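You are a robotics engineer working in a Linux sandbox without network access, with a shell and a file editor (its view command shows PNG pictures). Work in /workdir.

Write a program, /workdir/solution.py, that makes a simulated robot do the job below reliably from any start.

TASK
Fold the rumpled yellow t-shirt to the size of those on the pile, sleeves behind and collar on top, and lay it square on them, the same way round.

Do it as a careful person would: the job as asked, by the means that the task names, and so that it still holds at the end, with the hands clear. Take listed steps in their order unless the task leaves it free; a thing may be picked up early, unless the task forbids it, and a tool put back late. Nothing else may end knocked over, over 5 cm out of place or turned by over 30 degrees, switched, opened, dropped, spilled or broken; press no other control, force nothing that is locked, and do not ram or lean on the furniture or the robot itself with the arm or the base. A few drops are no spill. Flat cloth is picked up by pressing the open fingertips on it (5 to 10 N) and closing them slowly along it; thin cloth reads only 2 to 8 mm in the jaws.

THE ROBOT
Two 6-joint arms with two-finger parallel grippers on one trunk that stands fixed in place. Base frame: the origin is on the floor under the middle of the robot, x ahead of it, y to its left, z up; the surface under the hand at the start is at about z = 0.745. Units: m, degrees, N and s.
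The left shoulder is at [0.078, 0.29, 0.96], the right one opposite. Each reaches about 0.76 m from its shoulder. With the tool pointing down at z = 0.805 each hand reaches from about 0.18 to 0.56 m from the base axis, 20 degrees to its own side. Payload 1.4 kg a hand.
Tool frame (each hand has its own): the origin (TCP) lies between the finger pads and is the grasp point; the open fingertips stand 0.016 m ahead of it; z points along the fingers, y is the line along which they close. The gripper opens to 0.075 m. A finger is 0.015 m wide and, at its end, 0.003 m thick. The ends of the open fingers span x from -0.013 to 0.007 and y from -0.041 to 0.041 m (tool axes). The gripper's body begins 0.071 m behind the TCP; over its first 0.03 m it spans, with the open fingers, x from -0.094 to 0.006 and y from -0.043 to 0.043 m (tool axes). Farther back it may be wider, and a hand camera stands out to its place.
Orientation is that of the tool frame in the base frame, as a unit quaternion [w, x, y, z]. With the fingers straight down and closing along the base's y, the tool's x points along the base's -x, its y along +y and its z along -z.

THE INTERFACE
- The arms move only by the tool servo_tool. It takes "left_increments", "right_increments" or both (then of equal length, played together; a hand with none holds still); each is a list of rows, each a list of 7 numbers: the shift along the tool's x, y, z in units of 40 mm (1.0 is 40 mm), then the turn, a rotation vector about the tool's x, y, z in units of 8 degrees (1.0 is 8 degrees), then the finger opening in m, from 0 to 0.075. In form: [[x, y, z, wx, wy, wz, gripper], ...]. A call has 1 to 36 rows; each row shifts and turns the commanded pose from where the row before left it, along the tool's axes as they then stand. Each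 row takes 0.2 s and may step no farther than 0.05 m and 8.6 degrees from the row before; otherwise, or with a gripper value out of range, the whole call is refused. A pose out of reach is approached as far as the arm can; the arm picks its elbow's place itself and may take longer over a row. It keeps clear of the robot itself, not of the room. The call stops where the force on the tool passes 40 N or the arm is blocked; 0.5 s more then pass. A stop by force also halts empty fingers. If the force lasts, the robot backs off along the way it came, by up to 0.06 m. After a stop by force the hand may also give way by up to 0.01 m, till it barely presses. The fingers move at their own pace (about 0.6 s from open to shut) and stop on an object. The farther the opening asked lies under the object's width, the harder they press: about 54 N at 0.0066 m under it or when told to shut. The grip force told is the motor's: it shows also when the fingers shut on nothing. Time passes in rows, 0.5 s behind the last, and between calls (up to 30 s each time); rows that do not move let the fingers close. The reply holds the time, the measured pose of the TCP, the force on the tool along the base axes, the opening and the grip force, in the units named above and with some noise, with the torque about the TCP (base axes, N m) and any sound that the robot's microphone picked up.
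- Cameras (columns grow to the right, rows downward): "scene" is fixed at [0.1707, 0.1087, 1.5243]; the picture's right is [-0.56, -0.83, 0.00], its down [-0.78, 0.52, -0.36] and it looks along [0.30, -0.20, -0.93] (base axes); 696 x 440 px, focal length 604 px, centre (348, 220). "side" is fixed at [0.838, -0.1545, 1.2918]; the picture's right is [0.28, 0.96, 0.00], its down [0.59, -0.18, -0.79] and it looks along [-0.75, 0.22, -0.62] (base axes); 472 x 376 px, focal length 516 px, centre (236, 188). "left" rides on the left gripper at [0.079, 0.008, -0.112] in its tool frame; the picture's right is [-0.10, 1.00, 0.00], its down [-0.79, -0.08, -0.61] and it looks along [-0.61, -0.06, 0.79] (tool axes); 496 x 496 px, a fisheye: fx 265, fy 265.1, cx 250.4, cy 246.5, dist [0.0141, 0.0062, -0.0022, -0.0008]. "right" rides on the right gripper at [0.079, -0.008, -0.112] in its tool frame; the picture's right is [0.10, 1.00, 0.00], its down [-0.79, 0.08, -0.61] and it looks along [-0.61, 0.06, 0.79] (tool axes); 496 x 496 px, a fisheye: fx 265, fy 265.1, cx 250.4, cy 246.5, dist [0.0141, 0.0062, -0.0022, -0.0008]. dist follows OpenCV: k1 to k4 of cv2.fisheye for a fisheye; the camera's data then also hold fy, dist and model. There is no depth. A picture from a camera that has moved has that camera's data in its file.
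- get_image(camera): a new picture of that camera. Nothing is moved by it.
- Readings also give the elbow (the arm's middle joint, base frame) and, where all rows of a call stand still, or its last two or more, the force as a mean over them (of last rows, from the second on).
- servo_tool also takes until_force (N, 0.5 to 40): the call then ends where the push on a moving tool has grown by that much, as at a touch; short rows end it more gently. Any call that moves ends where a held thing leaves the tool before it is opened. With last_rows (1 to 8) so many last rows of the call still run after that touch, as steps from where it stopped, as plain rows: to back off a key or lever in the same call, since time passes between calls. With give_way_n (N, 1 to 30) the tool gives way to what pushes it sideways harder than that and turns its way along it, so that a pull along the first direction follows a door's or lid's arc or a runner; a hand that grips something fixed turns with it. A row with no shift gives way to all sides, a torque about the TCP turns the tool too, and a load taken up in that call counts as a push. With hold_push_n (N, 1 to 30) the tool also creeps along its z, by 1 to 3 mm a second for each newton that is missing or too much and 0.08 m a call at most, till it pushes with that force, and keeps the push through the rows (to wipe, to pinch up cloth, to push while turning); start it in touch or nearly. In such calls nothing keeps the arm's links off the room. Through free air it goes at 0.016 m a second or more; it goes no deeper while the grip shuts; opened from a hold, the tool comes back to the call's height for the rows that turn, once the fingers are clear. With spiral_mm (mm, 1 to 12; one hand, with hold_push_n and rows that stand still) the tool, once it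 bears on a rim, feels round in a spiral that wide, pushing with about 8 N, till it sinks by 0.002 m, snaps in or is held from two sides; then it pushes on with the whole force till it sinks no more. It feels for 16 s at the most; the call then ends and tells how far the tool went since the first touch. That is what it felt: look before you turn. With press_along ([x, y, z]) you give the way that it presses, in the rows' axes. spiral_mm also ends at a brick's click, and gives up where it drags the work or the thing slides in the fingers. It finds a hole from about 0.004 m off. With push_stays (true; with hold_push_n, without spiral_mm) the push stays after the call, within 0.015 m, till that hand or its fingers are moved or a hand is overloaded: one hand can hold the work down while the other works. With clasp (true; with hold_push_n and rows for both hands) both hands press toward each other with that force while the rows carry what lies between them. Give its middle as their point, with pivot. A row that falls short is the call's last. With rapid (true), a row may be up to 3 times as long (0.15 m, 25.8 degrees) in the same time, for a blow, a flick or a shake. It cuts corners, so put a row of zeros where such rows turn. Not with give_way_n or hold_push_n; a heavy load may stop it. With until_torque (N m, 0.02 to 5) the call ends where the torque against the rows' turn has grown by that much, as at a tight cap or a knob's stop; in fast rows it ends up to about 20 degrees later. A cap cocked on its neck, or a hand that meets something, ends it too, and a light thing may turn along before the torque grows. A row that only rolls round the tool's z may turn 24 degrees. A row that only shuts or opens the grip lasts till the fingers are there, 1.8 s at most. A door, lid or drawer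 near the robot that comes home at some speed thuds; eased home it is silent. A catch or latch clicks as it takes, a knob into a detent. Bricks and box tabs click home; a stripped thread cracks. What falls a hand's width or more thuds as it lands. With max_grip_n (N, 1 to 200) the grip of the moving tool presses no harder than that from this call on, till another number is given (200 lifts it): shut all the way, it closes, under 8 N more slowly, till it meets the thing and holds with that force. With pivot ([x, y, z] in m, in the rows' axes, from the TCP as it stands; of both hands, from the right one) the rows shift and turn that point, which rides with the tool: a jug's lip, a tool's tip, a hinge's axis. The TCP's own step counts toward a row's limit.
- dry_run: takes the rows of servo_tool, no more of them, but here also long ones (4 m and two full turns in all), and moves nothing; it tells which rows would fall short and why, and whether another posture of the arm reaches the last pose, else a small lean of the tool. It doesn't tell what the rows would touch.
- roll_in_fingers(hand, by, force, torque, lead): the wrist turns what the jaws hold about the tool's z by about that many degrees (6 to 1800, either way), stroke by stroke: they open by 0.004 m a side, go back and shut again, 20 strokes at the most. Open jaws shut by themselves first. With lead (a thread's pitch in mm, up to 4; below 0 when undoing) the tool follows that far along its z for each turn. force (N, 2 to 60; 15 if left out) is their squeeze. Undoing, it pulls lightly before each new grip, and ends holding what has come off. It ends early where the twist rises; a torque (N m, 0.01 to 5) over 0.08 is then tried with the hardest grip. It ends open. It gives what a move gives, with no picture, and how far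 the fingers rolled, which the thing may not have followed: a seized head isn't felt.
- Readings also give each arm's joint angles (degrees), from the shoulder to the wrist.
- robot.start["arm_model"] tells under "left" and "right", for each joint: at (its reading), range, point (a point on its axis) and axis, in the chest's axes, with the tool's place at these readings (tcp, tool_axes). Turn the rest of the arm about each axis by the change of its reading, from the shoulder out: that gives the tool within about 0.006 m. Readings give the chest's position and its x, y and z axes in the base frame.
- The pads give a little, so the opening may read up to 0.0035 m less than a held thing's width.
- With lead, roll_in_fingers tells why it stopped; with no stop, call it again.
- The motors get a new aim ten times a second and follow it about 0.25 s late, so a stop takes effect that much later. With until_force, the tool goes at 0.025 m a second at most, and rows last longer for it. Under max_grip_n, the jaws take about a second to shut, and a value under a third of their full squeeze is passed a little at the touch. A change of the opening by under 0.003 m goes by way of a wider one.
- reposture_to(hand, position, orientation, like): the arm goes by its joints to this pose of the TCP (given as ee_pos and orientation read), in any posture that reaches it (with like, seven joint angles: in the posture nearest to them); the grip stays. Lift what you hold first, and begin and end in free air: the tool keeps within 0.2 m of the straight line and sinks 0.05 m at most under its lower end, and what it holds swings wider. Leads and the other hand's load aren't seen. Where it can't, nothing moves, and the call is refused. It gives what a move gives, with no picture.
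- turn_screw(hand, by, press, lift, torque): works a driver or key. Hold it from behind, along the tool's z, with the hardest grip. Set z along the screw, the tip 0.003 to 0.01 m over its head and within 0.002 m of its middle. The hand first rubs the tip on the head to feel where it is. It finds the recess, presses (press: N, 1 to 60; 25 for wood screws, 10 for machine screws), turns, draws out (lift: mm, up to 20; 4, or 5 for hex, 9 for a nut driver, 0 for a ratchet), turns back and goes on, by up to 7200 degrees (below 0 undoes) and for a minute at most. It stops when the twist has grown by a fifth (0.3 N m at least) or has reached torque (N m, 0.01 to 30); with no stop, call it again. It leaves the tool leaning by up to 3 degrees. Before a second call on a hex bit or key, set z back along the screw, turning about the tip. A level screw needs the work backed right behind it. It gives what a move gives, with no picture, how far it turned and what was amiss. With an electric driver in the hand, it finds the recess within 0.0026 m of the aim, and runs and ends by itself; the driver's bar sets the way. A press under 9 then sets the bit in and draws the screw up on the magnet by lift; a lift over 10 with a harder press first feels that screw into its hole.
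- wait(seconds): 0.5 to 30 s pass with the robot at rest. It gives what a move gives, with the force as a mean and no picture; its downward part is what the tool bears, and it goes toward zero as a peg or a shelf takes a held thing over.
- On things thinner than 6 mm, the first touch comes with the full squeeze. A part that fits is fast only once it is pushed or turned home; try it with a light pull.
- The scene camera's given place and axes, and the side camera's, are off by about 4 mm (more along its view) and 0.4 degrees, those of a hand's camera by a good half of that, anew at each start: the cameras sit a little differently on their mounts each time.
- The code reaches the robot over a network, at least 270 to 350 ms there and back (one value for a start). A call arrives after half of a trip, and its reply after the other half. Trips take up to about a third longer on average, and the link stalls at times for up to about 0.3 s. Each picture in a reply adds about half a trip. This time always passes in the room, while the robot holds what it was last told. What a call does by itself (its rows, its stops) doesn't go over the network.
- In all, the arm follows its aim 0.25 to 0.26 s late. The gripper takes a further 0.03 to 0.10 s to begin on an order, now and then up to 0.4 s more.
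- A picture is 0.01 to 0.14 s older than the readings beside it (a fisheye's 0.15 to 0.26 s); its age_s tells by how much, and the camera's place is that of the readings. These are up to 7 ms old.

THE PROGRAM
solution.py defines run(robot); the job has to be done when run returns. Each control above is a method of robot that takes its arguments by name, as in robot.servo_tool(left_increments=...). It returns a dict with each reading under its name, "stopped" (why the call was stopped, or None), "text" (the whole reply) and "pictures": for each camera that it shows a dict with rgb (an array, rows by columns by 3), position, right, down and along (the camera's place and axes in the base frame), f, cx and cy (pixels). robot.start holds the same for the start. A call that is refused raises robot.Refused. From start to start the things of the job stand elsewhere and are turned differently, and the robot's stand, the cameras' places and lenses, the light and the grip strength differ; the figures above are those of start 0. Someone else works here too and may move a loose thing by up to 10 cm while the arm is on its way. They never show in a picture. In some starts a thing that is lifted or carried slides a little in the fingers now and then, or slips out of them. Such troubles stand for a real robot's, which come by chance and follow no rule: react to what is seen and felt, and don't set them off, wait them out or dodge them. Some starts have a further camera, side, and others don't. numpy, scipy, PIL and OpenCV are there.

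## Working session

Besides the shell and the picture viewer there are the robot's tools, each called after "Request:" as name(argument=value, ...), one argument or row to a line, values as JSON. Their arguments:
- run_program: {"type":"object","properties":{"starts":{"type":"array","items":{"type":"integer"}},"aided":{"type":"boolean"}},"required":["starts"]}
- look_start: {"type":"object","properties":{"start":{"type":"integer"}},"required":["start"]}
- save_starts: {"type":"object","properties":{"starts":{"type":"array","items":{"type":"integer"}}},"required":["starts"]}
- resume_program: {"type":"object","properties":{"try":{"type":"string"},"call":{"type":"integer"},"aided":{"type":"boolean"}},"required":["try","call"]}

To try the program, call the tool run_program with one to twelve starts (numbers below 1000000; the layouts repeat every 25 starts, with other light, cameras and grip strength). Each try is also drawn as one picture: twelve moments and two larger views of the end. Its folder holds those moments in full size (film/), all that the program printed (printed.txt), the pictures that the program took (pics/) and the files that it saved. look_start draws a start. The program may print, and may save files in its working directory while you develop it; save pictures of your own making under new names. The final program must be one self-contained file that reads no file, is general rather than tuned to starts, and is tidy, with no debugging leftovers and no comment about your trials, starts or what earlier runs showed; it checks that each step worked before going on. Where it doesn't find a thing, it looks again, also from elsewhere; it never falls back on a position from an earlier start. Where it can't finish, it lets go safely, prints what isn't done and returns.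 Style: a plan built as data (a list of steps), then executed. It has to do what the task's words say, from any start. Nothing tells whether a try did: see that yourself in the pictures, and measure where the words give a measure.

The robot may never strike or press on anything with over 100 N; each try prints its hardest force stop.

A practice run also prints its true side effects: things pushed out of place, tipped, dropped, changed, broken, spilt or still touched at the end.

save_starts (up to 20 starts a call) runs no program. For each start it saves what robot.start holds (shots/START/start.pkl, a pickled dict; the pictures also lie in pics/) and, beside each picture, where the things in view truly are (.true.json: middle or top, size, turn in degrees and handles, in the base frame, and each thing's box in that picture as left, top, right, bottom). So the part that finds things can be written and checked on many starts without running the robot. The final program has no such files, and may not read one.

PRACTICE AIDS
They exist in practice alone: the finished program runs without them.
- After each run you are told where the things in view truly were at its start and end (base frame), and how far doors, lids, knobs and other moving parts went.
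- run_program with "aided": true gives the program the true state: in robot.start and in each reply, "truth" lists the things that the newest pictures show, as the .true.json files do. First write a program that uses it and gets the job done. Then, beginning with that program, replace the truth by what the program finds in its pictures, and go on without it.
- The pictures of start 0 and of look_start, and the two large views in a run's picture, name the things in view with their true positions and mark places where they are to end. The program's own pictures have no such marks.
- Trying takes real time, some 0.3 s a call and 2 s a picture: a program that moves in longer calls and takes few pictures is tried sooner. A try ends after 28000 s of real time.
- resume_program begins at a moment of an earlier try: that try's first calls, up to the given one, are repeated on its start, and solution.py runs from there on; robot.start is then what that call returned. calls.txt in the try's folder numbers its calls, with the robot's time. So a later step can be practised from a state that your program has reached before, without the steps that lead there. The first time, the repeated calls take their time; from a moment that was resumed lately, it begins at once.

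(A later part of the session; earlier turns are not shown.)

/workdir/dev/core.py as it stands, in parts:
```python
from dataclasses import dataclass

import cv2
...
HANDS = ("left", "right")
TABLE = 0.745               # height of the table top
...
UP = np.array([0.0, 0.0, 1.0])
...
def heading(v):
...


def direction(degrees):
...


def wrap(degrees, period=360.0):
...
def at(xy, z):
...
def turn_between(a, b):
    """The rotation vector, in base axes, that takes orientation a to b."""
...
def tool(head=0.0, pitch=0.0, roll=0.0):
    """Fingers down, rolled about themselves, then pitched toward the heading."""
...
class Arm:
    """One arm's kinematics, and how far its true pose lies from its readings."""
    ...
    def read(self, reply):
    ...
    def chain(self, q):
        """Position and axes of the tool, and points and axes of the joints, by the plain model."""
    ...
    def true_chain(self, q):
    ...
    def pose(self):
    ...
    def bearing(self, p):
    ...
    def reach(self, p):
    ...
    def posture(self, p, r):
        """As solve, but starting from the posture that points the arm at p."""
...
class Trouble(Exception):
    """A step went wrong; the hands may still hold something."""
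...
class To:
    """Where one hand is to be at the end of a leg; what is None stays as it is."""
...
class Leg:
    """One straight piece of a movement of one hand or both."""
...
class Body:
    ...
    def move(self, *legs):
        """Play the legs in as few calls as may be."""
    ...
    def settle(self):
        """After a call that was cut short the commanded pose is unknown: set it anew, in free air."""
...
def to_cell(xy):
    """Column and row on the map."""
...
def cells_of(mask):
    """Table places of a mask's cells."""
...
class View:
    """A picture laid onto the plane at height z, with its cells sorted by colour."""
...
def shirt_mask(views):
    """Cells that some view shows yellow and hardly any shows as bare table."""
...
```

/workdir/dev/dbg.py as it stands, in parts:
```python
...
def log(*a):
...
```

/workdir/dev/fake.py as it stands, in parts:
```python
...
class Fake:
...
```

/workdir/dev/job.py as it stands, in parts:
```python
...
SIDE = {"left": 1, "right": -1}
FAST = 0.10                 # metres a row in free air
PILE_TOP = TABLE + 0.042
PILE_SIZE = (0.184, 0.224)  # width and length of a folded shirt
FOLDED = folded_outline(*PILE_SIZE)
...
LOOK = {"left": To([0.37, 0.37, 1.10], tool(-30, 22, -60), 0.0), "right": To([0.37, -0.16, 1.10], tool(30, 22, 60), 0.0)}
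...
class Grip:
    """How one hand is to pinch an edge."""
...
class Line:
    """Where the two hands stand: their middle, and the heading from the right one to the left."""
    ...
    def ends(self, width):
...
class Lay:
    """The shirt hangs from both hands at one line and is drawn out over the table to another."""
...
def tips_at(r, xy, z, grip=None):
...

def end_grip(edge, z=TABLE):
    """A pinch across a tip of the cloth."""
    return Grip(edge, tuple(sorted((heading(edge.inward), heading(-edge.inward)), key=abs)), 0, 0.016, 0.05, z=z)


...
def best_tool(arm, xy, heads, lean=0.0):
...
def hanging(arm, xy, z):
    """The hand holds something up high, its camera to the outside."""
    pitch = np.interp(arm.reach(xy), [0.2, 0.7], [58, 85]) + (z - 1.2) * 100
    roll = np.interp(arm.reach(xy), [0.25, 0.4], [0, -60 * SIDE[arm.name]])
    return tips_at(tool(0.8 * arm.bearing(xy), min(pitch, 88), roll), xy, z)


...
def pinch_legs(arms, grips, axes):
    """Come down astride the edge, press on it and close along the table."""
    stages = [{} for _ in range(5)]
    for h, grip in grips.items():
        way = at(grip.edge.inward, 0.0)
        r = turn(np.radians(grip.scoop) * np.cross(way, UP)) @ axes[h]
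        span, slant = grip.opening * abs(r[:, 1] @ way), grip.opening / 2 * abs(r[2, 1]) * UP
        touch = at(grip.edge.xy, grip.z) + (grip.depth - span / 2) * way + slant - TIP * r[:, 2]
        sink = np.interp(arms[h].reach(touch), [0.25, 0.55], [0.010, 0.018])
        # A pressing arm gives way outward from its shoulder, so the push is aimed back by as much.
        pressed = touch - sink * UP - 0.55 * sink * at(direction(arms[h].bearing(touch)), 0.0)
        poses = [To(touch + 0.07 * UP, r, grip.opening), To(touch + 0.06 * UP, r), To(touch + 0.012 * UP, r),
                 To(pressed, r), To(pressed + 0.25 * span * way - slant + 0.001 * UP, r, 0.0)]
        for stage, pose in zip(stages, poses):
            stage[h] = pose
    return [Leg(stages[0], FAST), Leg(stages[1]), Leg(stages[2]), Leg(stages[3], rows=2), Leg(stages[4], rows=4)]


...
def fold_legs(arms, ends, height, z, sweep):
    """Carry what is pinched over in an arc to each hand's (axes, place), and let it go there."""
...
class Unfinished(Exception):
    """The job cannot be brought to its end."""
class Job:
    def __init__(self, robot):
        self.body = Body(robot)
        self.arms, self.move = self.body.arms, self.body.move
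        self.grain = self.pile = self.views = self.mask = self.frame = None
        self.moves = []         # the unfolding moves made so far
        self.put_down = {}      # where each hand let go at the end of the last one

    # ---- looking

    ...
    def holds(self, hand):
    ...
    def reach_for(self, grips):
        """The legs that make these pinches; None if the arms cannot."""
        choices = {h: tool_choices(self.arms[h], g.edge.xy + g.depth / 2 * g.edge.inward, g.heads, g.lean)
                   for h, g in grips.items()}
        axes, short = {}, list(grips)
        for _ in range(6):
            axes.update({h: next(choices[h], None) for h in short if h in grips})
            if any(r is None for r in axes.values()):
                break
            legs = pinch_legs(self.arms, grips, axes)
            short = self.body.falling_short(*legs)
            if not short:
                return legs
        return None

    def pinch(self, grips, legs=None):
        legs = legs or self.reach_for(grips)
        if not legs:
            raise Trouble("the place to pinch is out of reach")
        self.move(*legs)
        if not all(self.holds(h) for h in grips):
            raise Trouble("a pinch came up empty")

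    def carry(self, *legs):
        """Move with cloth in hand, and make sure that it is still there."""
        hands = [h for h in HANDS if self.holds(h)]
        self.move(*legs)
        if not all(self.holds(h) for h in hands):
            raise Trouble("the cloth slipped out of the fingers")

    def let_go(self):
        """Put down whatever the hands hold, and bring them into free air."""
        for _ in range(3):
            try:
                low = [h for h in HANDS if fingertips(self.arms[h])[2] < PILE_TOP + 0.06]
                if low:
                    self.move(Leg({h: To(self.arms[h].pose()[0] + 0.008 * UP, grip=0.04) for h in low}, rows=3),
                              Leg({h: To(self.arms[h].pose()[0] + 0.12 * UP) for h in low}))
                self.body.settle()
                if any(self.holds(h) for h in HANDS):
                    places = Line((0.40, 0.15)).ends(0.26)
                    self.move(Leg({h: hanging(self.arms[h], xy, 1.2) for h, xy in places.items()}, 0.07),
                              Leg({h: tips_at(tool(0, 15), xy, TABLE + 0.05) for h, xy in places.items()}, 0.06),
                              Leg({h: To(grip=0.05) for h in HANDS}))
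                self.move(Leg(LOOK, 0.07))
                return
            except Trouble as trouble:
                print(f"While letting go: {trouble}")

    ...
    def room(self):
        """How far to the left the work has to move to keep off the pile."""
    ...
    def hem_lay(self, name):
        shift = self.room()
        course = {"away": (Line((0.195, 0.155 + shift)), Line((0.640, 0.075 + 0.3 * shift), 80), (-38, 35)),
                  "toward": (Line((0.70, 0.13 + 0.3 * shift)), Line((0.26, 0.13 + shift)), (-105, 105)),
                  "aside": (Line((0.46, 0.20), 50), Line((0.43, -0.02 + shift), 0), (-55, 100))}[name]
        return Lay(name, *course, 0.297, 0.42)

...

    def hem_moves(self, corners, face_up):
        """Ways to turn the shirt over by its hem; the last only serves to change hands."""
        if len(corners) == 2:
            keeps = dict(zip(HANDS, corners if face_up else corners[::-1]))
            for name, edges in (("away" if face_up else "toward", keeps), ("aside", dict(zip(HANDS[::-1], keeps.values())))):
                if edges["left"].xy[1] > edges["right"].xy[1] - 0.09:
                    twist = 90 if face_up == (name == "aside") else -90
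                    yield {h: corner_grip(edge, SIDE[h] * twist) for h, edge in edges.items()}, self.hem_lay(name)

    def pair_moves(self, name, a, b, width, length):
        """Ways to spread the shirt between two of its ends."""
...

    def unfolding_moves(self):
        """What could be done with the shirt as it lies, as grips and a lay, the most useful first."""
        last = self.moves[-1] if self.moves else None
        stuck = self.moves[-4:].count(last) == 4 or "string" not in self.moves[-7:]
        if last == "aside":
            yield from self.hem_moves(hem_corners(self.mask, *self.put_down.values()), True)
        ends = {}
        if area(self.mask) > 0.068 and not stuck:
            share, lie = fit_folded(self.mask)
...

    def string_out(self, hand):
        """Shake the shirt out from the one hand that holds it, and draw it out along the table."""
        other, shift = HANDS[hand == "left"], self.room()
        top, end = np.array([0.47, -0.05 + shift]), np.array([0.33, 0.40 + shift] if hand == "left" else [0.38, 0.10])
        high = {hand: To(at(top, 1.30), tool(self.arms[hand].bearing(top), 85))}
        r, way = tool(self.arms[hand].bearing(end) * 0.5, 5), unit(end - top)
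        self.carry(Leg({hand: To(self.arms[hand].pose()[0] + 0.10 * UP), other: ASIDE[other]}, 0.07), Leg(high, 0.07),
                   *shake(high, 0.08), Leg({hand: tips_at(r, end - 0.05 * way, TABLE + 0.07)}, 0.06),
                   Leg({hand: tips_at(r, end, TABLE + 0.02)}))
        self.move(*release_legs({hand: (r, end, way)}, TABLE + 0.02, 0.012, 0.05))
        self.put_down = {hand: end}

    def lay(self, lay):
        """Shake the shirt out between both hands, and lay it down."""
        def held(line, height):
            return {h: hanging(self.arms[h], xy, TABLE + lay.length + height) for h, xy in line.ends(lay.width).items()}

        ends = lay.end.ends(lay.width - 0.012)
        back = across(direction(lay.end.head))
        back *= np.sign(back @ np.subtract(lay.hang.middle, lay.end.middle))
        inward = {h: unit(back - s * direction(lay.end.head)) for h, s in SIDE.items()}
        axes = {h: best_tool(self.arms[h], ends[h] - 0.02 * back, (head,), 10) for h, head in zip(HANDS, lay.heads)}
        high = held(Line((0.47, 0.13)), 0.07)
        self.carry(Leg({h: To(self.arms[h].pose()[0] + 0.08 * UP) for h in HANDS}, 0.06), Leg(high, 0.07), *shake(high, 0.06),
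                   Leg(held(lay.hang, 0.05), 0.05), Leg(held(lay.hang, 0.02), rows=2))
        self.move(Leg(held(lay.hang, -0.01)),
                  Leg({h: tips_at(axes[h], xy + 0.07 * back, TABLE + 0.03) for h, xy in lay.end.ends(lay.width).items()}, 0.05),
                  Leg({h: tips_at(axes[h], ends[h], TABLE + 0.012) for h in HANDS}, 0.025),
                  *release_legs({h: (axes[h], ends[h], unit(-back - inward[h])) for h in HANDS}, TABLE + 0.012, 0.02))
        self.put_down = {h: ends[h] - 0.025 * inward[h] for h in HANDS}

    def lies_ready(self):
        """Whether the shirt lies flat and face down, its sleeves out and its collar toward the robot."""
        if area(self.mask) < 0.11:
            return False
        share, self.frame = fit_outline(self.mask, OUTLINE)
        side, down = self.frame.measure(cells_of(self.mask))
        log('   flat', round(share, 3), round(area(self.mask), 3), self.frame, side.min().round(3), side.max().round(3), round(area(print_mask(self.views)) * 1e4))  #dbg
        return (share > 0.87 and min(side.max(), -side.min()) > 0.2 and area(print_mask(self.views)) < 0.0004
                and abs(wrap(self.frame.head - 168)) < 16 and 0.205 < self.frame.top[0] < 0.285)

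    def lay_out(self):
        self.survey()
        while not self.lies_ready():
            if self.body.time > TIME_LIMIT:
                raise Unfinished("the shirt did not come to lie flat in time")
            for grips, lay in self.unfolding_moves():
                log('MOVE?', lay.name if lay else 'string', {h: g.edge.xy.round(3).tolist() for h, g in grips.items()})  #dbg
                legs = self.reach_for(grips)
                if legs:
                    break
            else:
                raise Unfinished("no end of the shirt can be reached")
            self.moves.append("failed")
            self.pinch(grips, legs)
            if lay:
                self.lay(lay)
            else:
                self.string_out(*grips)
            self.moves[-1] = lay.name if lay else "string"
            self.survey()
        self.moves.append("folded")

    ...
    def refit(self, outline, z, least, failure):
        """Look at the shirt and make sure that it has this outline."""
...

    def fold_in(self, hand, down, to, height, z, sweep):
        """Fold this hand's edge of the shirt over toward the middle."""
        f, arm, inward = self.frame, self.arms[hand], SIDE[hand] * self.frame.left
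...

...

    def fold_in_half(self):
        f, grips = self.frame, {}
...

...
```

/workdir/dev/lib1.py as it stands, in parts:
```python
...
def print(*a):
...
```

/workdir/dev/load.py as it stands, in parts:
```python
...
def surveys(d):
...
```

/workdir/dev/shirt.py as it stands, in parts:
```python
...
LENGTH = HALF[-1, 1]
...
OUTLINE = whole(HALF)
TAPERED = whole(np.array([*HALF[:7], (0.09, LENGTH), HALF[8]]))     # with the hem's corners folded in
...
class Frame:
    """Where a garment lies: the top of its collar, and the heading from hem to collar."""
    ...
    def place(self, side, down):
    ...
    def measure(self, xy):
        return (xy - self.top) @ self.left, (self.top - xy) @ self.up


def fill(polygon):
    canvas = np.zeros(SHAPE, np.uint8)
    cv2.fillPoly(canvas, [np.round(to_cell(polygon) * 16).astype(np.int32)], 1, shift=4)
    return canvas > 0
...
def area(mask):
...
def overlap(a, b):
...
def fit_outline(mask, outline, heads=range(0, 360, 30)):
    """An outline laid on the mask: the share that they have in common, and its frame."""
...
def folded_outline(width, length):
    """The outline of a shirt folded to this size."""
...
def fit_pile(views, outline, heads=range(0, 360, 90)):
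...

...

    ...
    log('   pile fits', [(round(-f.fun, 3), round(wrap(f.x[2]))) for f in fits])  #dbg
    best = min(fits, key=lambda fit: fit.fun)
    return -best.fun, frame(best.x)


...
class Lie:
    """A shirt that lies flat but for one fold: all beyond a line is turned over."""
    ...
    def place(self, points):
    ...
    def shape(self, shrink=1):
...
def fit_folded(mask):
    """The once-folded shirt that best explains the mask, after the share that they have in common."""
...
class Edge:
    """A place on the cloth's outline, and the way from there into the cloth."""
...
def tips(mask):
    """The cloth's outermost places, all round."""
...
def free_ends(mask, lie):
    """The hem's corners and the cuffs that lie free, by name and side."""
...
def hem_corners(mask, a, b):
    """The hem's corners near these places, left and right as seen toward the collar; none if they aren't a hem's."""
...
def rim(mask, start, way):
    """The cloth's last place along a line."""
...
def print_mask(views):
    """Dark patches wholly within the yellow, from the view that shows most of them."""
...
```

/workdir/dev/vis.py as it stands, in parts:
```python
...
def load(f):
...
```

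```bash
cd /workdir/dev; cat t10.py; cat fake.py ft.py; cat > t11.py <<'EOF'
import pickle
from job import *
st=pickle.load(open('/workdir/shots/32/start.pkl','rb'))
arms={h:Arm(h,st) for h in HANDS}
print(np.degrees(arms['left'].low).round(),np.degrees(arms['left'].high).round())
for line in (Line((0.195,0.155)),Line((0.21,0.155)),Line((0.60,0.34),38),Line((0.70,0.13))):
  for h,xy in line.ends(0.297).items():
    for z in (1.215,1.155):
        to=hanging(arms[h],xy,z); q=arms[h].posture(to.p,to.r); p,r=arms[h].true_chain(q)[:2]
        print(h,xy.round(3),z,np.degrees(q).round(),((p-to.p)*1000).round(),np.degrees(np.linalg.norm(turn_between(r,to.r))).round())
EOF
python3 t11.py; cd /workdir; python3 - <<'EOF'
import cv2,numpy as np
a=[cv2.imread(f'runs/019_start{s}/d00{k}_survey.jpg') for s,k in ((25,5),(27,5),(30,5),(31,5))]
cv2.imwrite('pics/v.jpg',np.vstack([np.hstack(a[:2]),np.hstack(a[2:])]))
EOF
```

```text
import pickle
from job import *
st=pickle.load(open('../shots/0/start.pkl','rb'))
A={h:Arm(h,st) for h in HANDS}
def show(h,to,name=''):
    a=A[h]; q=a.posture(np.array(to.p),to.r); p,r=a.true_chain(q)[:2]
    cam=p+r@np.array([0.079,0,-0.112])
    print(name,h,np.round(to.p,3),np.degrees(q).round(),round(np.linalg.norm(p-to.p)*1000),round(np.degrees(np.linalg.norm(turn_between(r,to.r)))),'z',r[:,2].round(2),'cam',cam.round(2))
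for s in OVER_PILE: show('right',s['right'])
for cx,cy,hd in [(0.327,-0.272,-2),(0.408,-0.277,17),(0.434,-0.286,-1),(0.33,-0.29,-17)]:
    g=Frame(np.array([cx,cy])+0.112*direction(hd),hd)
    for down,z in ((0.235,1.04),(0.035,0.805),(-0.01,0.88),(-0.005,1.03)):
        for h,to in carrying(A,g,down,z,0.072).items(): show(h,to,f'{cx} {hd} {down} {z}')
g=Frame(np.array([0.46,0.12]),-10)
for down,z in ((0.16,0.86),(0.06,0.96),(0.06,1.06)):
    for h,to in carrying(A,g,down,z,0.072).items(): show(h,to,f'{down} {z}')
"""kinematic stand-in for the robot: checks rows and reach offline"""
import pickle,numpy as np
from core import *
import core
class Refused(Exception): pass
class Fake:
    Refused=Refused
    def __init__(s,st=0):
        s.start=pickle.load(open(f'/workdir/shots/{st}/start.pkl','rb')); s.state=dict(s.start); s.t=0
        s.arms={h:Arm(h,s.start) for h in HANDS}
        for a in s.arms.values(): a.low-=a.MARGIN; a.high+=a.MARGIN
        s.trace=[]
    def servo_tool(s,rapid=False,**k):
        n=0;txt=''
        tr={}
        for h in HANDS:
            rows=k.get(h+'_increments')
            if not rows: continue
            assert 1<=len(rows)<=36; n=len(rows); a=s.arms[h]; p,R=a.command; tr[h]=[]
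            for r in rows:
                assert np.linalg.norm(r[:3])*0.04<=0.05*(3 if rapid else 1) and np.linalg.norm(r[3:6])*8<=8.6*(3 if rapid else 1) and 0<=r[6]<=0.075
                p=p+R@np.array(r[:3])*0.04; R=R@turn(np.radians(np.array(r[3:6])*8))
                q0=a.goal; a.goal=a.solve(p,R,a.goal,60); pp,RR=a.chain(a.goal)[:2]
                if np.linalg.norm(pp-p)>0.002 or np.linalg.norm(turn_between(R,RR))>0.02: txt+=f'{h} out of reach {p}\n'
                if np.abs(a.goal-q0).max()>0.5 and not rapid: print('  fast joint',h,np.degrees(a.goal-q0).round())
                tr[h].append(a.goal)
            a.command=(p,R); x,y,z,w=Rotation.from_matrix(R).as_quat(); q=np.degrees(a.goal)
            s.state.update({h+'_ee_pos':list(p),h+'_orientation':[w,x,y,z],h+'_joint angles':[q[0],q[1],0,*q[2:]],h+'_gripper_width':max(rows[-1][6],0.004)})
        for i in range(n): s.trace.append({h:(tr[h][i] if h in tr else s.arms[h].goal) for h in HANDS})
        s.t+=0.2*n+0.85; s.state.update(time_s=round(s.t,1),text=txt,stopped=None)
        return s.state
    def get_image(s,camera):
        s.t+=0.45
        return {'pictures':{camera:s.start['pictures'].get(camera)}}
    def dry_run(s,**k):
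        s.t+=0.33; return {'text':'every row is in reach'}
import sys
from fake import *
import dbg,pickle,job,time
from job import *
from load import surveys
seq=[ps for d in ('008_start26','017_start26') for n,ps in surveys(d)]
f=Fake(26)
def survey(self,z=TABLE+0.003):
    self.move(Leg(LOOK,FAST),Leg({},rows=2))
    ps=seq.pop(0); self.views=[View(p['picture'],z) for p in ps]; self.mask=shirt_mask(self.views)
def find_pile(self): self.pile=Frame(np.array([0.517,-0.243]),17.0)
def check(self): self.move(Leg(OVER_PILE[0],FAST),Leg(OVER_PILE[1],FAST),Leg(PARK,FAST))
Job.survey=survey
for s in PLAN:
    if s.do==Job.find_pile: s.do=find_pile
    if s.do==Job.check: s.do=check
dbg.peek=lambda *a:None
ST['once']=True; ST['variant']=sys.argv[1] if len(sys.argv)>1 else 'E'
run(f,None,1)
[-145.  -85.   12.  -86.    5. -114.] [170. 115. 165.  86. 175. 114.]
left [0.195 0.304] 1.215 [ -1. -44.  81.  84.  90.  -0.] [ 0. -0. -0.] 0.0
left [0.195 0.304] 1.155 [ -4. -50.  96.  80.  88.  -2.] [ 0. -0.  0.] 0.0
right [0.195 0.007] 1.215 [ 83. -20.  89.  48. 118. -21.] [ 0. -0. -0.] 0.0
right [0.195 0.007] 1.155 [ 82. -22. 100.  45. 115. -19.] [ 0. -0. -0.] 0.0
left [0.21  0.304] 1.215 [ -4. -42.  82.  81.  88.  -1.] [ 0. -0.  0.] 0.0
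left [0.21  0.304] 1.155 [ -2. -48.  97.  77.  89.  -1.] [ 0. -0.  0.] 0.0
right [0.21  0.007] 1.215 [ 81. -20.  89.  46. 117. -24.] [ 0. -0. -0.] 0.0
right [0.21  0.007] 1.155 [ 79. -21. 100.  43. 114. -22.] [ 0. -0. -0.] 0.0
left [0.717 0.431] 1.215 [ -8.  38.  45.  12.  91. -60.] [0. 0. 0.] 0.0
left [0.717 0.431] 1.155 [ -8.  36.  56.   9.  91. -60.] [0. 0. 0.] 0.0
right [0.483 0.249] 1.215 [ 59.  56.  14.  22. 105. -59.] [-0. -0. -0.] 3.0
right [0.483 0.249] 1.155 [ 60.  51.  31.  19. 108. -57.] [-0. -0. -0.] 0.0
left [0.7   0.278] 1.215 [  7.  30.  56.  11.  95. -59.] [ 0. -0.  0.] 0.0
left [0.7   0.278] 1.155 [  7.  29.  65.   9.  95. -59.] [ 0. -0.  0.] 0.0
right [ 0.7   -0.018] 1.215 [ 29.  56.  14.  22.  99. -60.] [-0. -0. -0.] 2.0
right [ 0.7   -0.018] 1.155 [ 29.  49.  34.  16. 100. -58.] [0. 0. 0.] 0.0
```

View /workdir/pics/v.jpg

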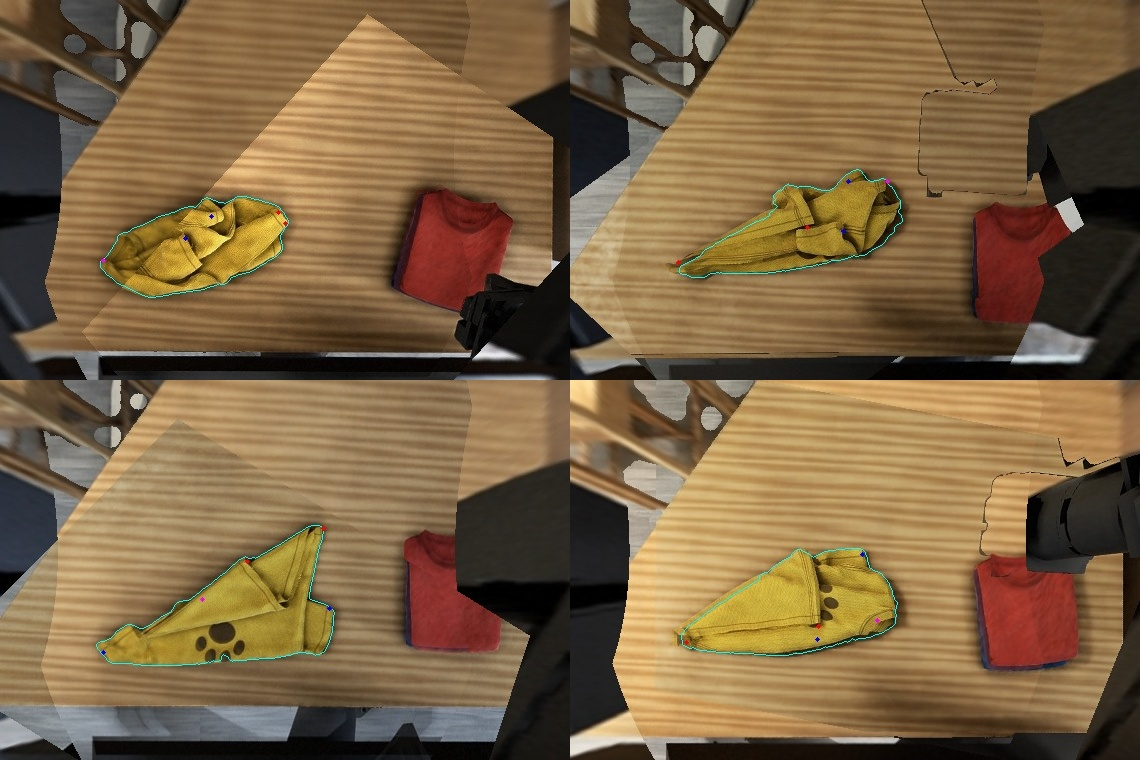

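```bash
cd /workdir; python3 - <<'EOF'
import cv2,numpy as np,pickle
ims=[]
for c in (20,21,22):
    p=pickle.load(open(f'runs/019_start31/p{c:03d}.pkl','rb'))['picture']['rgb'][...,::-1]
    ims.append(cv2.resize(p,(int(p.shape[1]*440/p.shape[0]),440)))
cv2.imwrite('pics/v.jpg',np.hstack(ims))
EOF
```

```text
(no output)
```

View /workdir/pics/v.jpg

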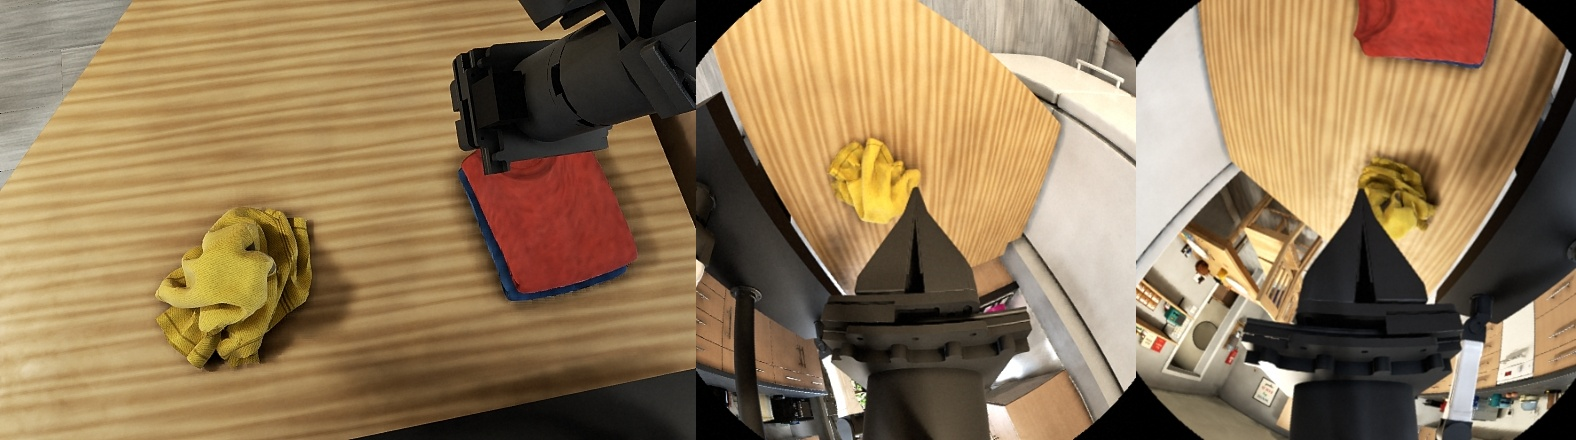

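```bash
cd /workdir/dev; cat > t11.py <<'EOF'
import pickle
from job import *
st=pickle.load(open('/workdir/shots/32/start.pkl','rb'))
arms={h:Arm(h,st) for h in HANDS}
a=arms['left']
print(a.points.round(3),a.axes.round(2),a.tcp)
def info(a,to):
    q=a.posture(to.p,to.r); p,r,pts,ax=a.true_chain(q)
    J=np.vstack([np.cross(ax,p-pts).T,0.15*ax.T])
    return np.degrees(q).round().astype(int).tolist(),round(np.linalg.norm(p-to.p)*1000),round(np.degrees(np.linalg.norm(turn_between(r,to.r)))),round(np.linalg.svd(J)[1][-1],4),round(np.linalg.det(J)*1e5,1),(pts[4,:2]-a.base).round(3).tolist()
for x in (0.47,0.35,0.3,0.27,0.24,0.22,0.195):
    print(x,info(a,hanging(a,np.array([x,0.30]),1.2)))
for y in (0.30,0.24,0.36):
  for head in (-30,0,30):
    for p in (20,35,50,75):
        print(y,head,p,info(a,tips_at(tool(head,p),[0.205,y],1.185)))
EOF
python3 t11.py
```

```text
[[0.06  0.3   0.919]
 [0.079 0.293 0.96 ]
 [0.159 0.264 1.21 ]
 [0.395 0.179 1.186]
 [0.433 0.165 1.113]
 [0.396 0.179 1.077]] [[ 0.    0.   -1.  ]
 [ 0.34  0.94  0.  ]
 [ 0.34  0.94  0.  ]
 [ 0.34  0.94  0.  ]
 [ 0.94 -0.34  0.01]
 [-0.01 -0.    1.  ]] [0.3534 0.1792 0.9456]
0.47 ([9, -16, 97, 30, 98, -57], 0, 0, np.float64(0.0583), np.float64(5.5), [0.261, -0.04])
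0.35 ([5, -29, 92, 54, 94, -14], 0, 0, np.float64(0.0551), np.float64(3.2), [0.165, -0.014])
0.3 ([0, -34, 90, 64, 90, 0], 0, 0, np.float64(0.0416), np.float64(2.3), [0.123, 0.0])
0.27 ([0, -37, 88, 70, 90, 0], 0, 0, np.float64(0.0324), np.float64(1.7), [0.098, 0.0])
0.24 ([0, -40, 87, 75, 90, 0], 0, 0, np.float64(0.0213), np.float64(1.0), [0.07, 0.0])
0.22 ([0, -43, 86, 79, 90, 0], 0, 0, np.float64(0.0129), np.float64(0.6), [0.05, 0.0])
0.195 ([0, -45, 85, 83, 90, 0], 0, 0, np.float64(0.0017), np.float64(0.1), [0.025, 0.0])
0.3 -30 20 ([1, -39, 82, 86, 85, -28], 5, 34, np.float64(0.0169), np.float64(0.8), [0.063, -0.001])
0.3 -30 35 ([-23, -41, 85, 86, 62, -40], 7, 25, np.float64(0.0126), np.float64(0.5), [0.049, 0.021])
0.3 -30 50 ([-30, -43, 88, 86, 57, -43], 5, 19, np.float64(0.0099), np.float64(0.4), [0.042, 0.024])
0.3 -30 75 ([90, -67, 98, 86, 148, 23], 0, 1, np.float64(0.0307), np.float64(-1.0), [0.0, 0.066])
0.3 0 20 ([0, -39, 82, 86, 90, 0], 0, 31, np.float64(0.0171), np.float64(0.8), [0.063, 0.0])
0.3 0 35 ([0, -40, 83, 86, 90, 0], 0, 16, np.float64(0.0152), np.float64(0.7), [0.059, 0.0])
0.3 0 50 ([0, -40, 84, 86, 90, 0], 0, 1, np.float64(0.0138), np.float64(0.7), [0.056, 0.0])
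0.3 0 75 ([0, -64, 108, 61, 90, 0], 0, 0, np.float64(0.0094), np.float64(-0.4), [-0.01, 0.0])
0.3 30 20 ([-1, -39, 82, 86, 96, 28], 5, 34, np.float64(0.0169), np.float64(0.8), [0.063, 0.001])
0.3 30 35 ([23, -41, 85, 86, 118, 40], 7, 25, np.float64(0.0126), np.float64(0.5), [0.049, -0.021])
0.3 30 50 ([30, -43, 87, 86, 123, 43], 6, 19, np.float64(0.0099), np.float64(0.4), [0.042, -0.024])
0.3 30 75 ([-90, -67, 98, 86, 32, -23], 0, 1, np.float64(0.0307), np.float64(-1.0), [0.0, -0.066])
0.24 -30 20 ([15, -36, 81, 86, 81, -11], 0, 30, np.float64(0.0234), np.float64(1.1), [0.077, -0.021])
0.24 -30 35 ([12, -37, 82, 86, 78, -13], 0, 15, np.float64(0.0215), np.float64(1.0), [0.073, -0.015])
0.24 -30 50 ([4, -39, 84, 86, 70, -17], 0, 2, np.float64(0.0195), np.float64(0.9), [0.07, -0.005])
0.24 -30 75 ([94, -60, 103, 78, 151, 28], 0, 0, np.float64(0.0091), np.float64(-0.2), [0.0, 0.002])
0.24 0 20 ([38, -37, 83, 86, 111, 30], 1, 33, np.float64(0.0216), np.float64(1.0), [0.06, -0.047])
0.24 0 35 ([43, -39, 84, 86, 115, 32], 1, 20, np.float64(0.0194), np.float64(0.9), [0.052, -0.048])
0.24 0 50 ([49, -40, 86, 86, 120, 34], 1, 11, np.float64(0.0172), np.float64(0.7), [0.043, -0.05])
0.24 0 75 ([57, -42, 89, 86, 126, 37], 2, 21, np.float64(0.0152), np.float64(0.6), [0.034, -0.052])
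0.24 30 20 ([18, -36, 81, 86, 96, 45], 10, 37, np.float64(0.0219), np.float64(1.0), [0.072, -0.024])
0.24 30 35 ([39, -38, 84, 86, 116, 55], 11, 32, np.float64(0.0187), np.float64(0.8), [0.054, -0.044])
0.24 30 50 ([51, -41, 87, 86, 126, 58], 9, 31, np.float64(0.0165), np.float64(0.7), [0.042, -0.051])
0.24 30 75 ([35, -38, 84, 86, 108, 42], 8, 44, np.float64(0.0213), np.float64(1.0), [0.062, -0.043])
0.36 -30 20 ([-19, -36, 81, 86, 84, -45], 10, 37, np.float64(0.0219), np.float64(1.0), [0.072, 0.024])
0.36 -30 35 ([-39, -38, 84, 86, 64, -55], 11, 32, np.float64(0.0187), np.float64(0.8), [0.054, 0.044])
0.36 -30 50 ([-51, -41, 87, 86, 54, -58], 9, 31, np.float64(0.0166), np.float64(0.7), [0.042, 0.051])
0.36 -30 75 ([-35, -38, 84, 86, 72, -42], 8, 44, np.float64(0.0213), np.float64(1.0), [0.062, 0.043])
0.36 0 20 ([-38, -37, 83, 86, 69, -30], 1, 33, np.float64(0.0216), np.float64(1.0), [0.06, 0.047])
0.36 0 35 ([-43, -39, 84, 86, 65, -32], 1, 20, np.float64(0.0194), np.float64(0.9), [0.052, 0.048])
0.36 0 50 ([-49, -40, 86, 86, 60, -34], 1, 11, np.float64(0.0173), np.float64(0.7), [0.043, 0.05])
0.36 0 75 ([-57, -42, 89, 86, 54, -37], 2, 21, np.float64(0.0152), np.float64(0.6), [0.034, 0.052])
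0.36 30 20 ([-15, -36, 81, 86, 99, 11], 0, 30, np.float64(0.0234), np.float64(1.1), [0.077, 0.021])
0.36 30 35 ([-12, -37, 82, 86, 102, 13], 0, 15, np.float64(0.0215), np.float64(1.0), [0.073, 0.015])
0.36 30 50 ([-4, -39, 84, 86, 110, 17], 0, 2, np.float64(0.0195), np.float64(0.9), [0.07, 0.005])
0.36 30 75 ([-94, -60, 103, 78, 29, -28], 0, 0, np.float64(0.0091), np.float64(-0.2), [0.0, -0.002])
```

```bash
cd /workdir/dev; cat load.py; cat > t12.py <<'EOF'
from job import *
from load import surveys
import sys
ST['verbose']=False
home=None
for d in sys.argv[1:]:
    for k,(n,ps) in enumerate(surveys(d)):
        views=[View(p['picture'],TABLE+0.003) for p in ps]; mask=shirt_mask(views)
        if area(mask)<0.105: continue
        share,f=fit_outline(mask,OUTLINE)
        def part(poly):
            w=fill(f.place(*np.array(poly).T)); return round(overlap(mask&w,fill(f.place(*OUTLINE.T))&w),3)
        print(d,k+2,round(area(mask),3),round(share,3),round(f.head),'lower',part([(-.3,.23),(.3,.23),(.3,.5),(-.3,.5)]),'core',part([(-.14,-.08),(.14,-.08),(.14,.23),(-.14,.23)]),
          'sl',[part([(s*.15,-.05),(s*.3,-.05),(s*.3,.23),(s*.15,.23)]) for s in (1,-1)],'print',round(area(print_mask(views))*1e4))
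EOF
python3 t12.py 019_start25 019_start27 019_start30 019_start31 014_start26 013_start26
```

```text
import glob,pickle,os,re
from core import *
def surveys(d):
    fs=sorted(glob.glob(f'/workdir/runs/{d}/p[0-9]*.pkl')); P={int(re.search(r'p(\d+)\.pkl',f).group(1)):f for f in fs}
    for n in P:
        if n+1 in P and n+2 in P:
            ps=[pickle.load(open(P[n+i],'rb')) for i in range(3)]
            if [p['camera'] for p in ps]==['scene','left','right']: yield n,ps
019_start25 10 0.111 0.763 179 lower 0.975 core 0.575 sl [np.float64(0.622), np.float64(0.728)] print 0
019_start25 11 0.144 0.977 3 lower 0.977 core 0.989 sl [np.float64(0.944), np.float64(0.931)] print 0
019_start25 12 0.144 0.975 3 lower 0.973 core 0.988 sl [np.float64(0.939), np.float64(0.946)] print 0
019_start25 13 0.124 0.842 -70 lower 0.774 core 0.919 sl [np.float64(0.906), np.float64(0.731)] print 0
019_start25 14 0.124 0.843 -71 lower 0.77 core 0.923 sl [np.float64(0.879), np.float64(0.757)] print 0
019_start25 15 0.111 0.744 180 lower 0.975 core 0.552 sl [np.float64(0.524), np.float64(0.662)] print 0
019_start27 9 0.115 0.782 -178 lower 0.979 core 0.63 sl [np.float64(0.631), np.float64(0.61)] print 26
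019_start27 11 0.11 0.748 162 lower 0.778 core 0.905 sl [np.float64(0.18), np.float64(0.131)] print 4
019_start27 12 0.132 0.871 -3 lower 0.887 core 0.981 sl [np.float64(0.888), np.float64(0.052)] print 23
019_start27 13 0.131 0.854 171 lower 0.885 core 0.952 sl [np.float64(0.007), np.float64(0.896)] print 0
019_start27 14 0.142 0.93 3 lower 0.967 core 0.989 sl [np.float64(0.435), np.float64(0.786)] print 25
019_start27 15 0.138 0.93 169 lower 0.963 core 0.987 sl [np.float64(0.684), np.float64(0.551)] print 1
019_start30 13 0.109 0.732 43 lower 0.45 core 0.967 sl [np.float64(0.839), np.float64(0.901)] print 23
019_start30 14 0.131 0.898 71 lower 0.879 core 0.967 sl [np.float64(0.768), np.float64(0.693)] print 0
019_start30 15 0.12 0.823 0 lower 0.733 core 0.976 sl [np.float64(0.604), np.float64(0.606)] print 25
019_start30 16 0.117 0.788 175 lower 0.976 core 0.652 sl [np.float64(0.638), np.float64(0.578)] print 0
019_start31 9 0.12 0.799 -178 lower 0.973 core 0.658 sl [np.float64(0.689), np.float64(0.66)] print 0
019_start31 10 0.146 0.924 0 lower 0.947 core 0.974 sl [np.float64(0.753), np.float64(0.632)] print 26
019_start31 11 0.146 0.922 0 lower 0.949 core 0.969 sl [np.float64(0.758), np.float64(0.621)] print 26
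019_start31 12 0.146 0.923 0 lower 0.945 core 0.972 sl [np.float64(0.763), np.float64(0.625)] print 25
019_start31 13 0.146 0.922 0 lower 0.948 core 0.971 sl [np.float64(0.752), np.float64(0.617)] print 26
019_start31 14 0.146 0.923 0 lower 0.948 core 0.972 sl [np.float64(0.753), np.float64(0.631)] print 26
014_start26 2 0.147 0.956 -3 lower 0.96 core 0.985 sl [np.float64(0.869), np.float64(0.838)] print 26
014_start26 3 0.12 0.812 -2 lower 0.668 core 0.977 sl [np.float64(0.75), np.float64(0.781)] print 26
013_start26 2 0.145 0.948 -6 lower 0.941 core 0.98 sl [np.float64(0.858), np.float64(0.874)] print 27
```

```bash
cd /workdir/dev; python3 - <<'EOF'
import re
s=open('job.py').read()
def rep(a,b,cnt=1):
    global s
    assert s.count(a)>=1,a
    s=s.replace(a,b) if cnt==0 else s.replace(a,b,cnt)
rep('''def end_grip(edge, z=TABLE):
    """A pinch across a tip of the cloth."""
    return Grip(edge, tuple(sorted((heading(edge.inward), heading(-edge.inward)), key=abs)), 0, 0.016, 0.05, z=z)''',
'''def end_grip(edge, depth=0.018, z=TABLE):
    """A pinch across a tip of the cloth."""
    return Grip(edge, tuple(sorted((heading(edge.inward), heading(-edge.inward)), key=abs)), 0, depth, 0.05, z=z)''')
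rep('''    pitch = np.interp(arm.reach(xy), [0.2, 0.7], [58, 85]) + (z - 1.2) * 100''','''    pitch = np.interp(arm.reach(xy), [0.2, 0.7], [51, 85]) + (z - 1.2) * 100''')
rep('''tool(0.8 * arm.bearing(xy), min(pitch, 88), roll)''','''tool(0.9 * arm.bearing(xy), min(pitch, 88), roll)''')
rep('''[0.25, 0.55], [0.010, 0.018])''','''[0.22, 0.55], [0.008, 0.016])''')
rep('''- 0.55 * sink * at(''','''- 0.75 * sink * at(''')
rep('''        self.put_down = {}      # where each hand let go at the end of the last one
''','''        self.put_down = {}      # where each hand let go at the end of the last one
        self.missed = []        # where pinches have failed since then
''')
rep('''        axes, short = {}, list(grips)
''','''        axes, short = {}, list(grips)
        # A dry run goes by the fingers as they stand.
        if any(self.arms[h].grip < g.opening for h, g in grips.items()):
            self.move(Leg({h: To(grip=g.opening + 0.006) for h, g in grips.items()}, rows=2))
''')
a=s.index('    def pinch(self'); b=s.index('    def carry(self')
s=s[:a]+'''    def pinch(self, grips, legs=None):
        """Take hold; a hand that comes up empty tries again a little deeper in the cloth."""
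        for _ in range(3):
            legs = legs or self.reach_for(grips)
            if not legs:
                raise Trouble("the place to pinch is out of reach")
            try:
                self.move(*legs)
                grips = {h: replace(g, depth=g.depth + 0.012) for h, g in grips.items() if not self.holds(h)}
            except Trouble as trouble:
                print(f"A pinch was cut short: {trouble}")
            if not grips:
                return
            log('REPINCH', list(grips))  #dbg
            self.rise(grips)
            legs = None
        raise Trouble("the fingers did not get hold of the cloth")

    def rise(self, hands):
        """Open these hands where they are, and lift them off."""
        self.move(Leg({h: To(self.arms[h].pose()[0] + 0.008 * UP, grip=0.045) for h in hands}, rows=3),
                  Leg({h: To(self.arms[h].pose()[0] + 0.12 * UP) for h in hands}))
        self.body.settle()

'''+s[b:]
rep('''                if low:
                    self.move(Leg({h: To(self.arms[h].pose()[0] + 0.008 * UP, grip=0.04) for h in low}, rows=3),
                              Leg({h: To(self.arms[h].pose()[0] + 0.12 * UP) for h in low}))
''','''                if low:
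                    self.rise(low)
''')
a=s.index('        course = {"away"'); b=s.index('    def hem_moves')
s=s[:a]+'''        course = {"away": (Line((0.21, 0.14 + shift)), Line((0.645, 0.075 + 0.3 * shift), 80), (-38, 35)),
                  "toward": (Line((0.705, 0.13 + 0.3 * shift)), Line((0.275, 0.13 + shift)), (-92, 92)),
                  "aside": (Line((0.57, 0.30), 42), Line((0.42, -0.025 + shift), 12), (-55, 90))}[name]
        return Lay(name, *course, 0.297, 0.42)

    def spread_lay(self, name, width, length):
        y = max(0.12, width / 2 - 0.09) + self.room()
        return Lay(name, Line((0.69, y - 0.02)), Line((0.30, y)), (-92, 92), width, length)

'''+s[b:]
a=s.index('    def unfolding_moves'); b=s.index('    def string_out')
s=s[:a]+'''    def free_ends(self):
        """The hem's corners and the cuffs, where the shirt lies open enough to tell them."""
        if area(self.mask) < 0.088:
            return {}
        flat, frame = fit_outline(self.mask, OUTLINE)
        share, lie = max((flat + 0.03, Lie(frame, 0.0, 1.0)), fit_folded(self.mask), key=lambda fit: fit[0])
        ends = free_ends(self.mask, lie) if share > 0.86 else {}
        log('   fit', round(share, 2), round(area(self.mask), 3), round(lie.frame.head), round(lie.way), round(lie.offset, 2), {k: e.xy.round(3).tolist() for k, e in ends.items()}, round(area(print_mask(self.views)) * 1e4))  #dbg
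        return ends

    def unfolding_moves(self):
        """What could be done with the shirt as it lies, as grips and a lay, the most useful first."""
        last = self.moves[-1] if self.moves else None
        if last == "aside":
            yield from self.hem_moves(hem_corners(self.mask, *self.put_down.values()), True)
        ends = self.free_ends() if "string" in self.moves[-8:] or len(self.moves) < 8 else {}
        if ("hem", 1) in ends and ("hem", -1) in ends:
            corners = hem_corners(self.mask, ends["hem", 1].xy, ends["hem", -1].xy)
            yield from self.hem_moves(corners, area(print_mask(self.views)) > 0.0004)
        if ("cuff", 1) in ends and ("cuff", -1) in ends and last != "cuffs":
            yield from self.pair_moves("cuffs", ends["cuff", 1], ends["cuff", -1], 0.43, 0.37)
        for sign in (1, -1):
            if ("hem", sign) in ends and ("cuff", sign) in ends and "side" not in self.moves[-2:]:
                yield from self.pair_moves("side", ends["hem", sign], ends["cuff", sign], 0.30, 0.44)
        outer = tips(self.mask)
        if self.moves[-2:] == ["string"] * 2:
            pair = max(combinations(outer, 2), key=lambda pair: np.linalg.norm(pair[0].xy - pair[1].xy))
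            length = np.linalg.norm(pair[0].xy - pair[1].xy)
            log('   string', round(length, 3))  #dbg
            if length > (0.43 if self.moves[-5:] == ["string"] * 5 else 0.455):
                yield from self.pair_moves("diagonal", *pair, max(length - 0.025, 0.46), 0.37)
        origin = self.put_down.get("left") if last == "string" else None
        origin = cells_of(self.mask).mean(0) if origin is None else origin
        outer.sort(key=lambda tip: -np.linalg.norm(tip.xy - origin))
        heap = np.linalg.norm(outer[0].xy - cells_of(self.mask).mean(0)) < 0.15
        for hand in HANDS:
            for tip in [*ends.values(), *outer[:10]]:
                on_pile = fill(self.pile.place(*FOLDED.T))[tuple(to_cell(tip.xy + 0.02 * tip.inward).astype(int)[::-1])]
                yield {hand: end_grip(tip, 0.03 if heap else 0.018, PILE_TOP if on_pile else TABLE)}, None

'''+s[b:]
rep('''        top, end = np.array([0.47, -0.05 + shift]), np.array([0.33, 0.40 + shift] if hand == "left" else [0.38, 0.10])
        high = {hand: To(at(top, 1.30), tool(self.arms[hand].bearing(top), 85))}''','''        top, end = np.array([0.53, -0.09 + shift]), np.array([0.32, 0.42 + shift] if hand == "left" else [0.38, 0.15])
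        high = {hand: To(at(top, 1.28), tool(self.arms[hand].bearing(top), 88))}''')
rep('''Leg(held(lay.hang, 0.05), 0.05), Leg(held(lay.hang, 0.02), rows=2))''','''Leg(held(lay.hang, 0.03), 0.05), Leg(held(lay.hang, 0.02), rows=2))''')
a=s.index('    def lies_ready'); b=s.index('    def lay_out')
s=s[:a]+'''    def lies_ready(self):
        """Whether the shirt's body lies flat and face down, its collar toward the robot."""
        if area(self.mask) < 0.11:
            return False
        share, f = fit_outline(self.mask, OUTLINE)
        wanted, self.frame = fill(f.place(*OUTLINE.T)), f
        chest, skirt = (overlap(self.mask & part, wanted & part) for part in (f.patch(0.14, -0.08, 0.23), f.patch(0.3, 0.23, 0.5)))
        log('   flat', round(share, 3), round(chest, 3), round(skirt, 3), round(area(self.mask), 3), f, round(area(print_mask(self.views)) * 1e4))  #dbg
        return (share > 0.86 and chest > 0.95 and skirt > 0.92 and area(print_mask(self.views)) < 0.0004
                and abs(wrap(f.head - 168)) < 16 and 0.205 < f.top[0] < 0.29)

'''+s[b:]
rep('''                legs = self.reach_for(grips)
                if legs:
                    break
            else:
                raise Unfinished("no end of the shirt can be reached")
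            self.moves.append("failed")
            self.pinch(grips, legs)
''','''                places = [grip.edge.xy for grip in grips.values()]
                legs = all(np.linalg.norm(xy - old) > 0.02 for xy in places for old in self.missed) and self.reach_for(grips)
                if legs:
                    break
            else:
                raise Unfinished("no end of the shirt can be reached")
            self.missed = self.missed[-2:] + places
            self.pinch(grips, legs)
            self.missed = []
            self.moves.append("dropped")
''')
# general side folds
a=s.index('    def fold_in(self'); b=s.index('    def fold_in_half')
s=s[:a]+'''    def fold_in(self, hand, down, to_down, slack, height, z, sweep):
        """Fold this hand's edge of the shirt over, about the line where the folded shirt is to end."""
        f, arm, inward = self.frame, self.arms[hand], SIDE[hand] * self.frame.left
        edge = rim(self.mask, f.place(0.0, down), -inward)
        self.pinch({hand: Grip(Edge(edge, inward), (f.head + 180,))})
        to = f.place(-SIDE[hand] * (PILE_SIZE[0] - abs(f.measure(edge)[0]) + 0.014 + slack), to_down)
        axes = best_tool(arm, to + 0.03 * inward, (f.head + 180,))
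        self.move(*fold_legs(self.arms, {hand: (axes, to)}, height, z, sweep), Leg({hand: LOOK[hand]}, FAST))

    def fold_hem_corners(self):
        f = self.frame
        for h, s in SIDE.items():
            down = f.measure(rim(self.mask, f.place(-s * 0.125, 0.3), -f.up))[1] - 0.025
            self.fold_in(h, down, down + 0.006, 0.010, 0.033, TABLE + 0.012, 0.035)
        self.refit(TAPERED, TABLE + 0.005, 0.80, "the hem's corners did not stay folded in")

    def fold_sleeves(self):
        f = self.frame
        side, down = f.measure(cells_of(self.mask))
        for h, s in SIDE.items():
            out = -s * side[abs(down - 0.135) < 0.01]
            self.fold_in(h, 0.135, 0.13, 0.02, 0.55 * (out.max() - PILE_SIZE[0] / 2) + 0.005, TABLE + 0.017 - 0.003 * s, 0.05)
        self.refit(folded_outline(PILE_SIZE[0], LENGTH), TABLE + 0.010, 0.80, "the sleeves did not stay folded in")

'''+s[b:]
open('job.py','w').write(s)
s=open('shirt.py').read()
rep('''        return (xy - self.top) @ self.left, (self.top - xy) @ self.up
''','''        return (xy - self.top) @ self.left, (self.top - xy) @ self.up

    def patch(self, side, first, last):
        """The cells up to so far to either side, between two levels."""
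        return fill(self.place(np.array([side, side, -side, -side]), np.array([first, last, last, first])))
''')
rep('''    best = min(fits, key=lambda fit: fit.fun)
    return -best.fun, frame(best.x)''','''    # The neckline is a faint sign, so in a near tie the collar is taken to lie away from the robot.
    best = min(fits, key=lambda fit: fit.fun - 0.01 * direction(fit.x[2])[0])
    return -best.fun, frame(best.x)''')
open('shirt.py','w').write(s)
s=open('core.py').read()
rep('from dataclasses import dataclass\n','from dataclasses import dataclass, replace\nfrom itertools import combinations\n')
open('core.py','w').write(s)
EOF
cat > t11.py <<'EOF'
from fake import *
import job
from job import *
ST['verbose']=False
for st in (32,26):
  f=Fake(st); j=Job(f); j.pile=Frame(np.array([0.47,-0.28]),0.0)
  def sig(a,q):
    p,r,pts,ax=a.chain(q); return np.linalg.svd(np.vstack([np.cross(ax,p-pts).T,0.15*ax.T]))[1][-1]
  def report(name):
    print(name,len(f.trace),{h:round(min(sig(j.arms[h],t[h]) for t in f.trace),4) for h in HANDS},'t',round(f.t)); f.trace=[]; f.t=0
  def grab(pl):
    j.move(Leg(LOOK,FAST)); j.move(Leg({h:tips_at(best_tool(j.arms[h],np.array(xy),(0,)),xy,TABLE,0.0) for h,xy in pl.items()},FAST)); f.trace=[]; f.t=0
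  for name in ('away','toward','aside'):
    grab({'left':(0.5,0.28),'right':(0.5,0.0)}); j.lay(j.hem_lay(name)); report(name)
  for w,l in ((0.43,0.37),(0.3,0.44),(0.49,0.37)):
    grab({'left':(0.5,0.28),'right':(0.5,0.0)}); j.lay(j.spread_lay('x',w,l)); report(w)
  for h in HANDS:
    grab({h:(0.45,0.0)}); j.string_out(h); report(h)
EOF
python3 t11.py
```

```text
away 45 {'left': np.float64(0.011), 'right': np.float64(0.0272)} t 11
toward 43 {'left': np.float64(0.0391), 'right': np.float64(0.0043)} t 10
aside 43 {'left': np.float64(0.0106), 'right': np.float64(0.028)} t 10
0.43 40 {'left': np.float64(0.0391), 'right': np.float64(0.028)} t 10
0.3 42 {'left': np.float64(0.0391), 'right': np.float64(0.0246)} t 10
0.49 40 {'left': np.float64(0.0391), 'right': np.float64(0.028)} t 10
left 36 {'left': np.float64(0.0148), 'right': np.float64(0.0662)} t 9
right 33 {'left': np.float64(0.0658), 'right': np.float64(0.0025)} t 8
away 45 {'left': np.float64(0.011), 'right': np.float64(0.0272)} t 11
toward 43 {'left': np.float64(0.0391), 'right': np.float64(0.0043)} t 10
aside 43 {'left': np.float64(0.0106), 'right': np.float64(0.028)} t 10
0.43 40 {'left': np.float64(0.0391), 'right': np.float64(0.028)} t 10
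0.3 42 {'left': np.float64(0.0391), 'right': np.float64(0.0247)} t 10
0.49 40 {'left': np.float64(0.0391), 'right': np.float64(0.028)} t 10
left 36 {'left': np.float64(0.0149), 'right': np.float64(0.0663)} t 9
right 33 {'left': np.float64(0.0658), 'right': np.float64(0.0025)} t 8
```

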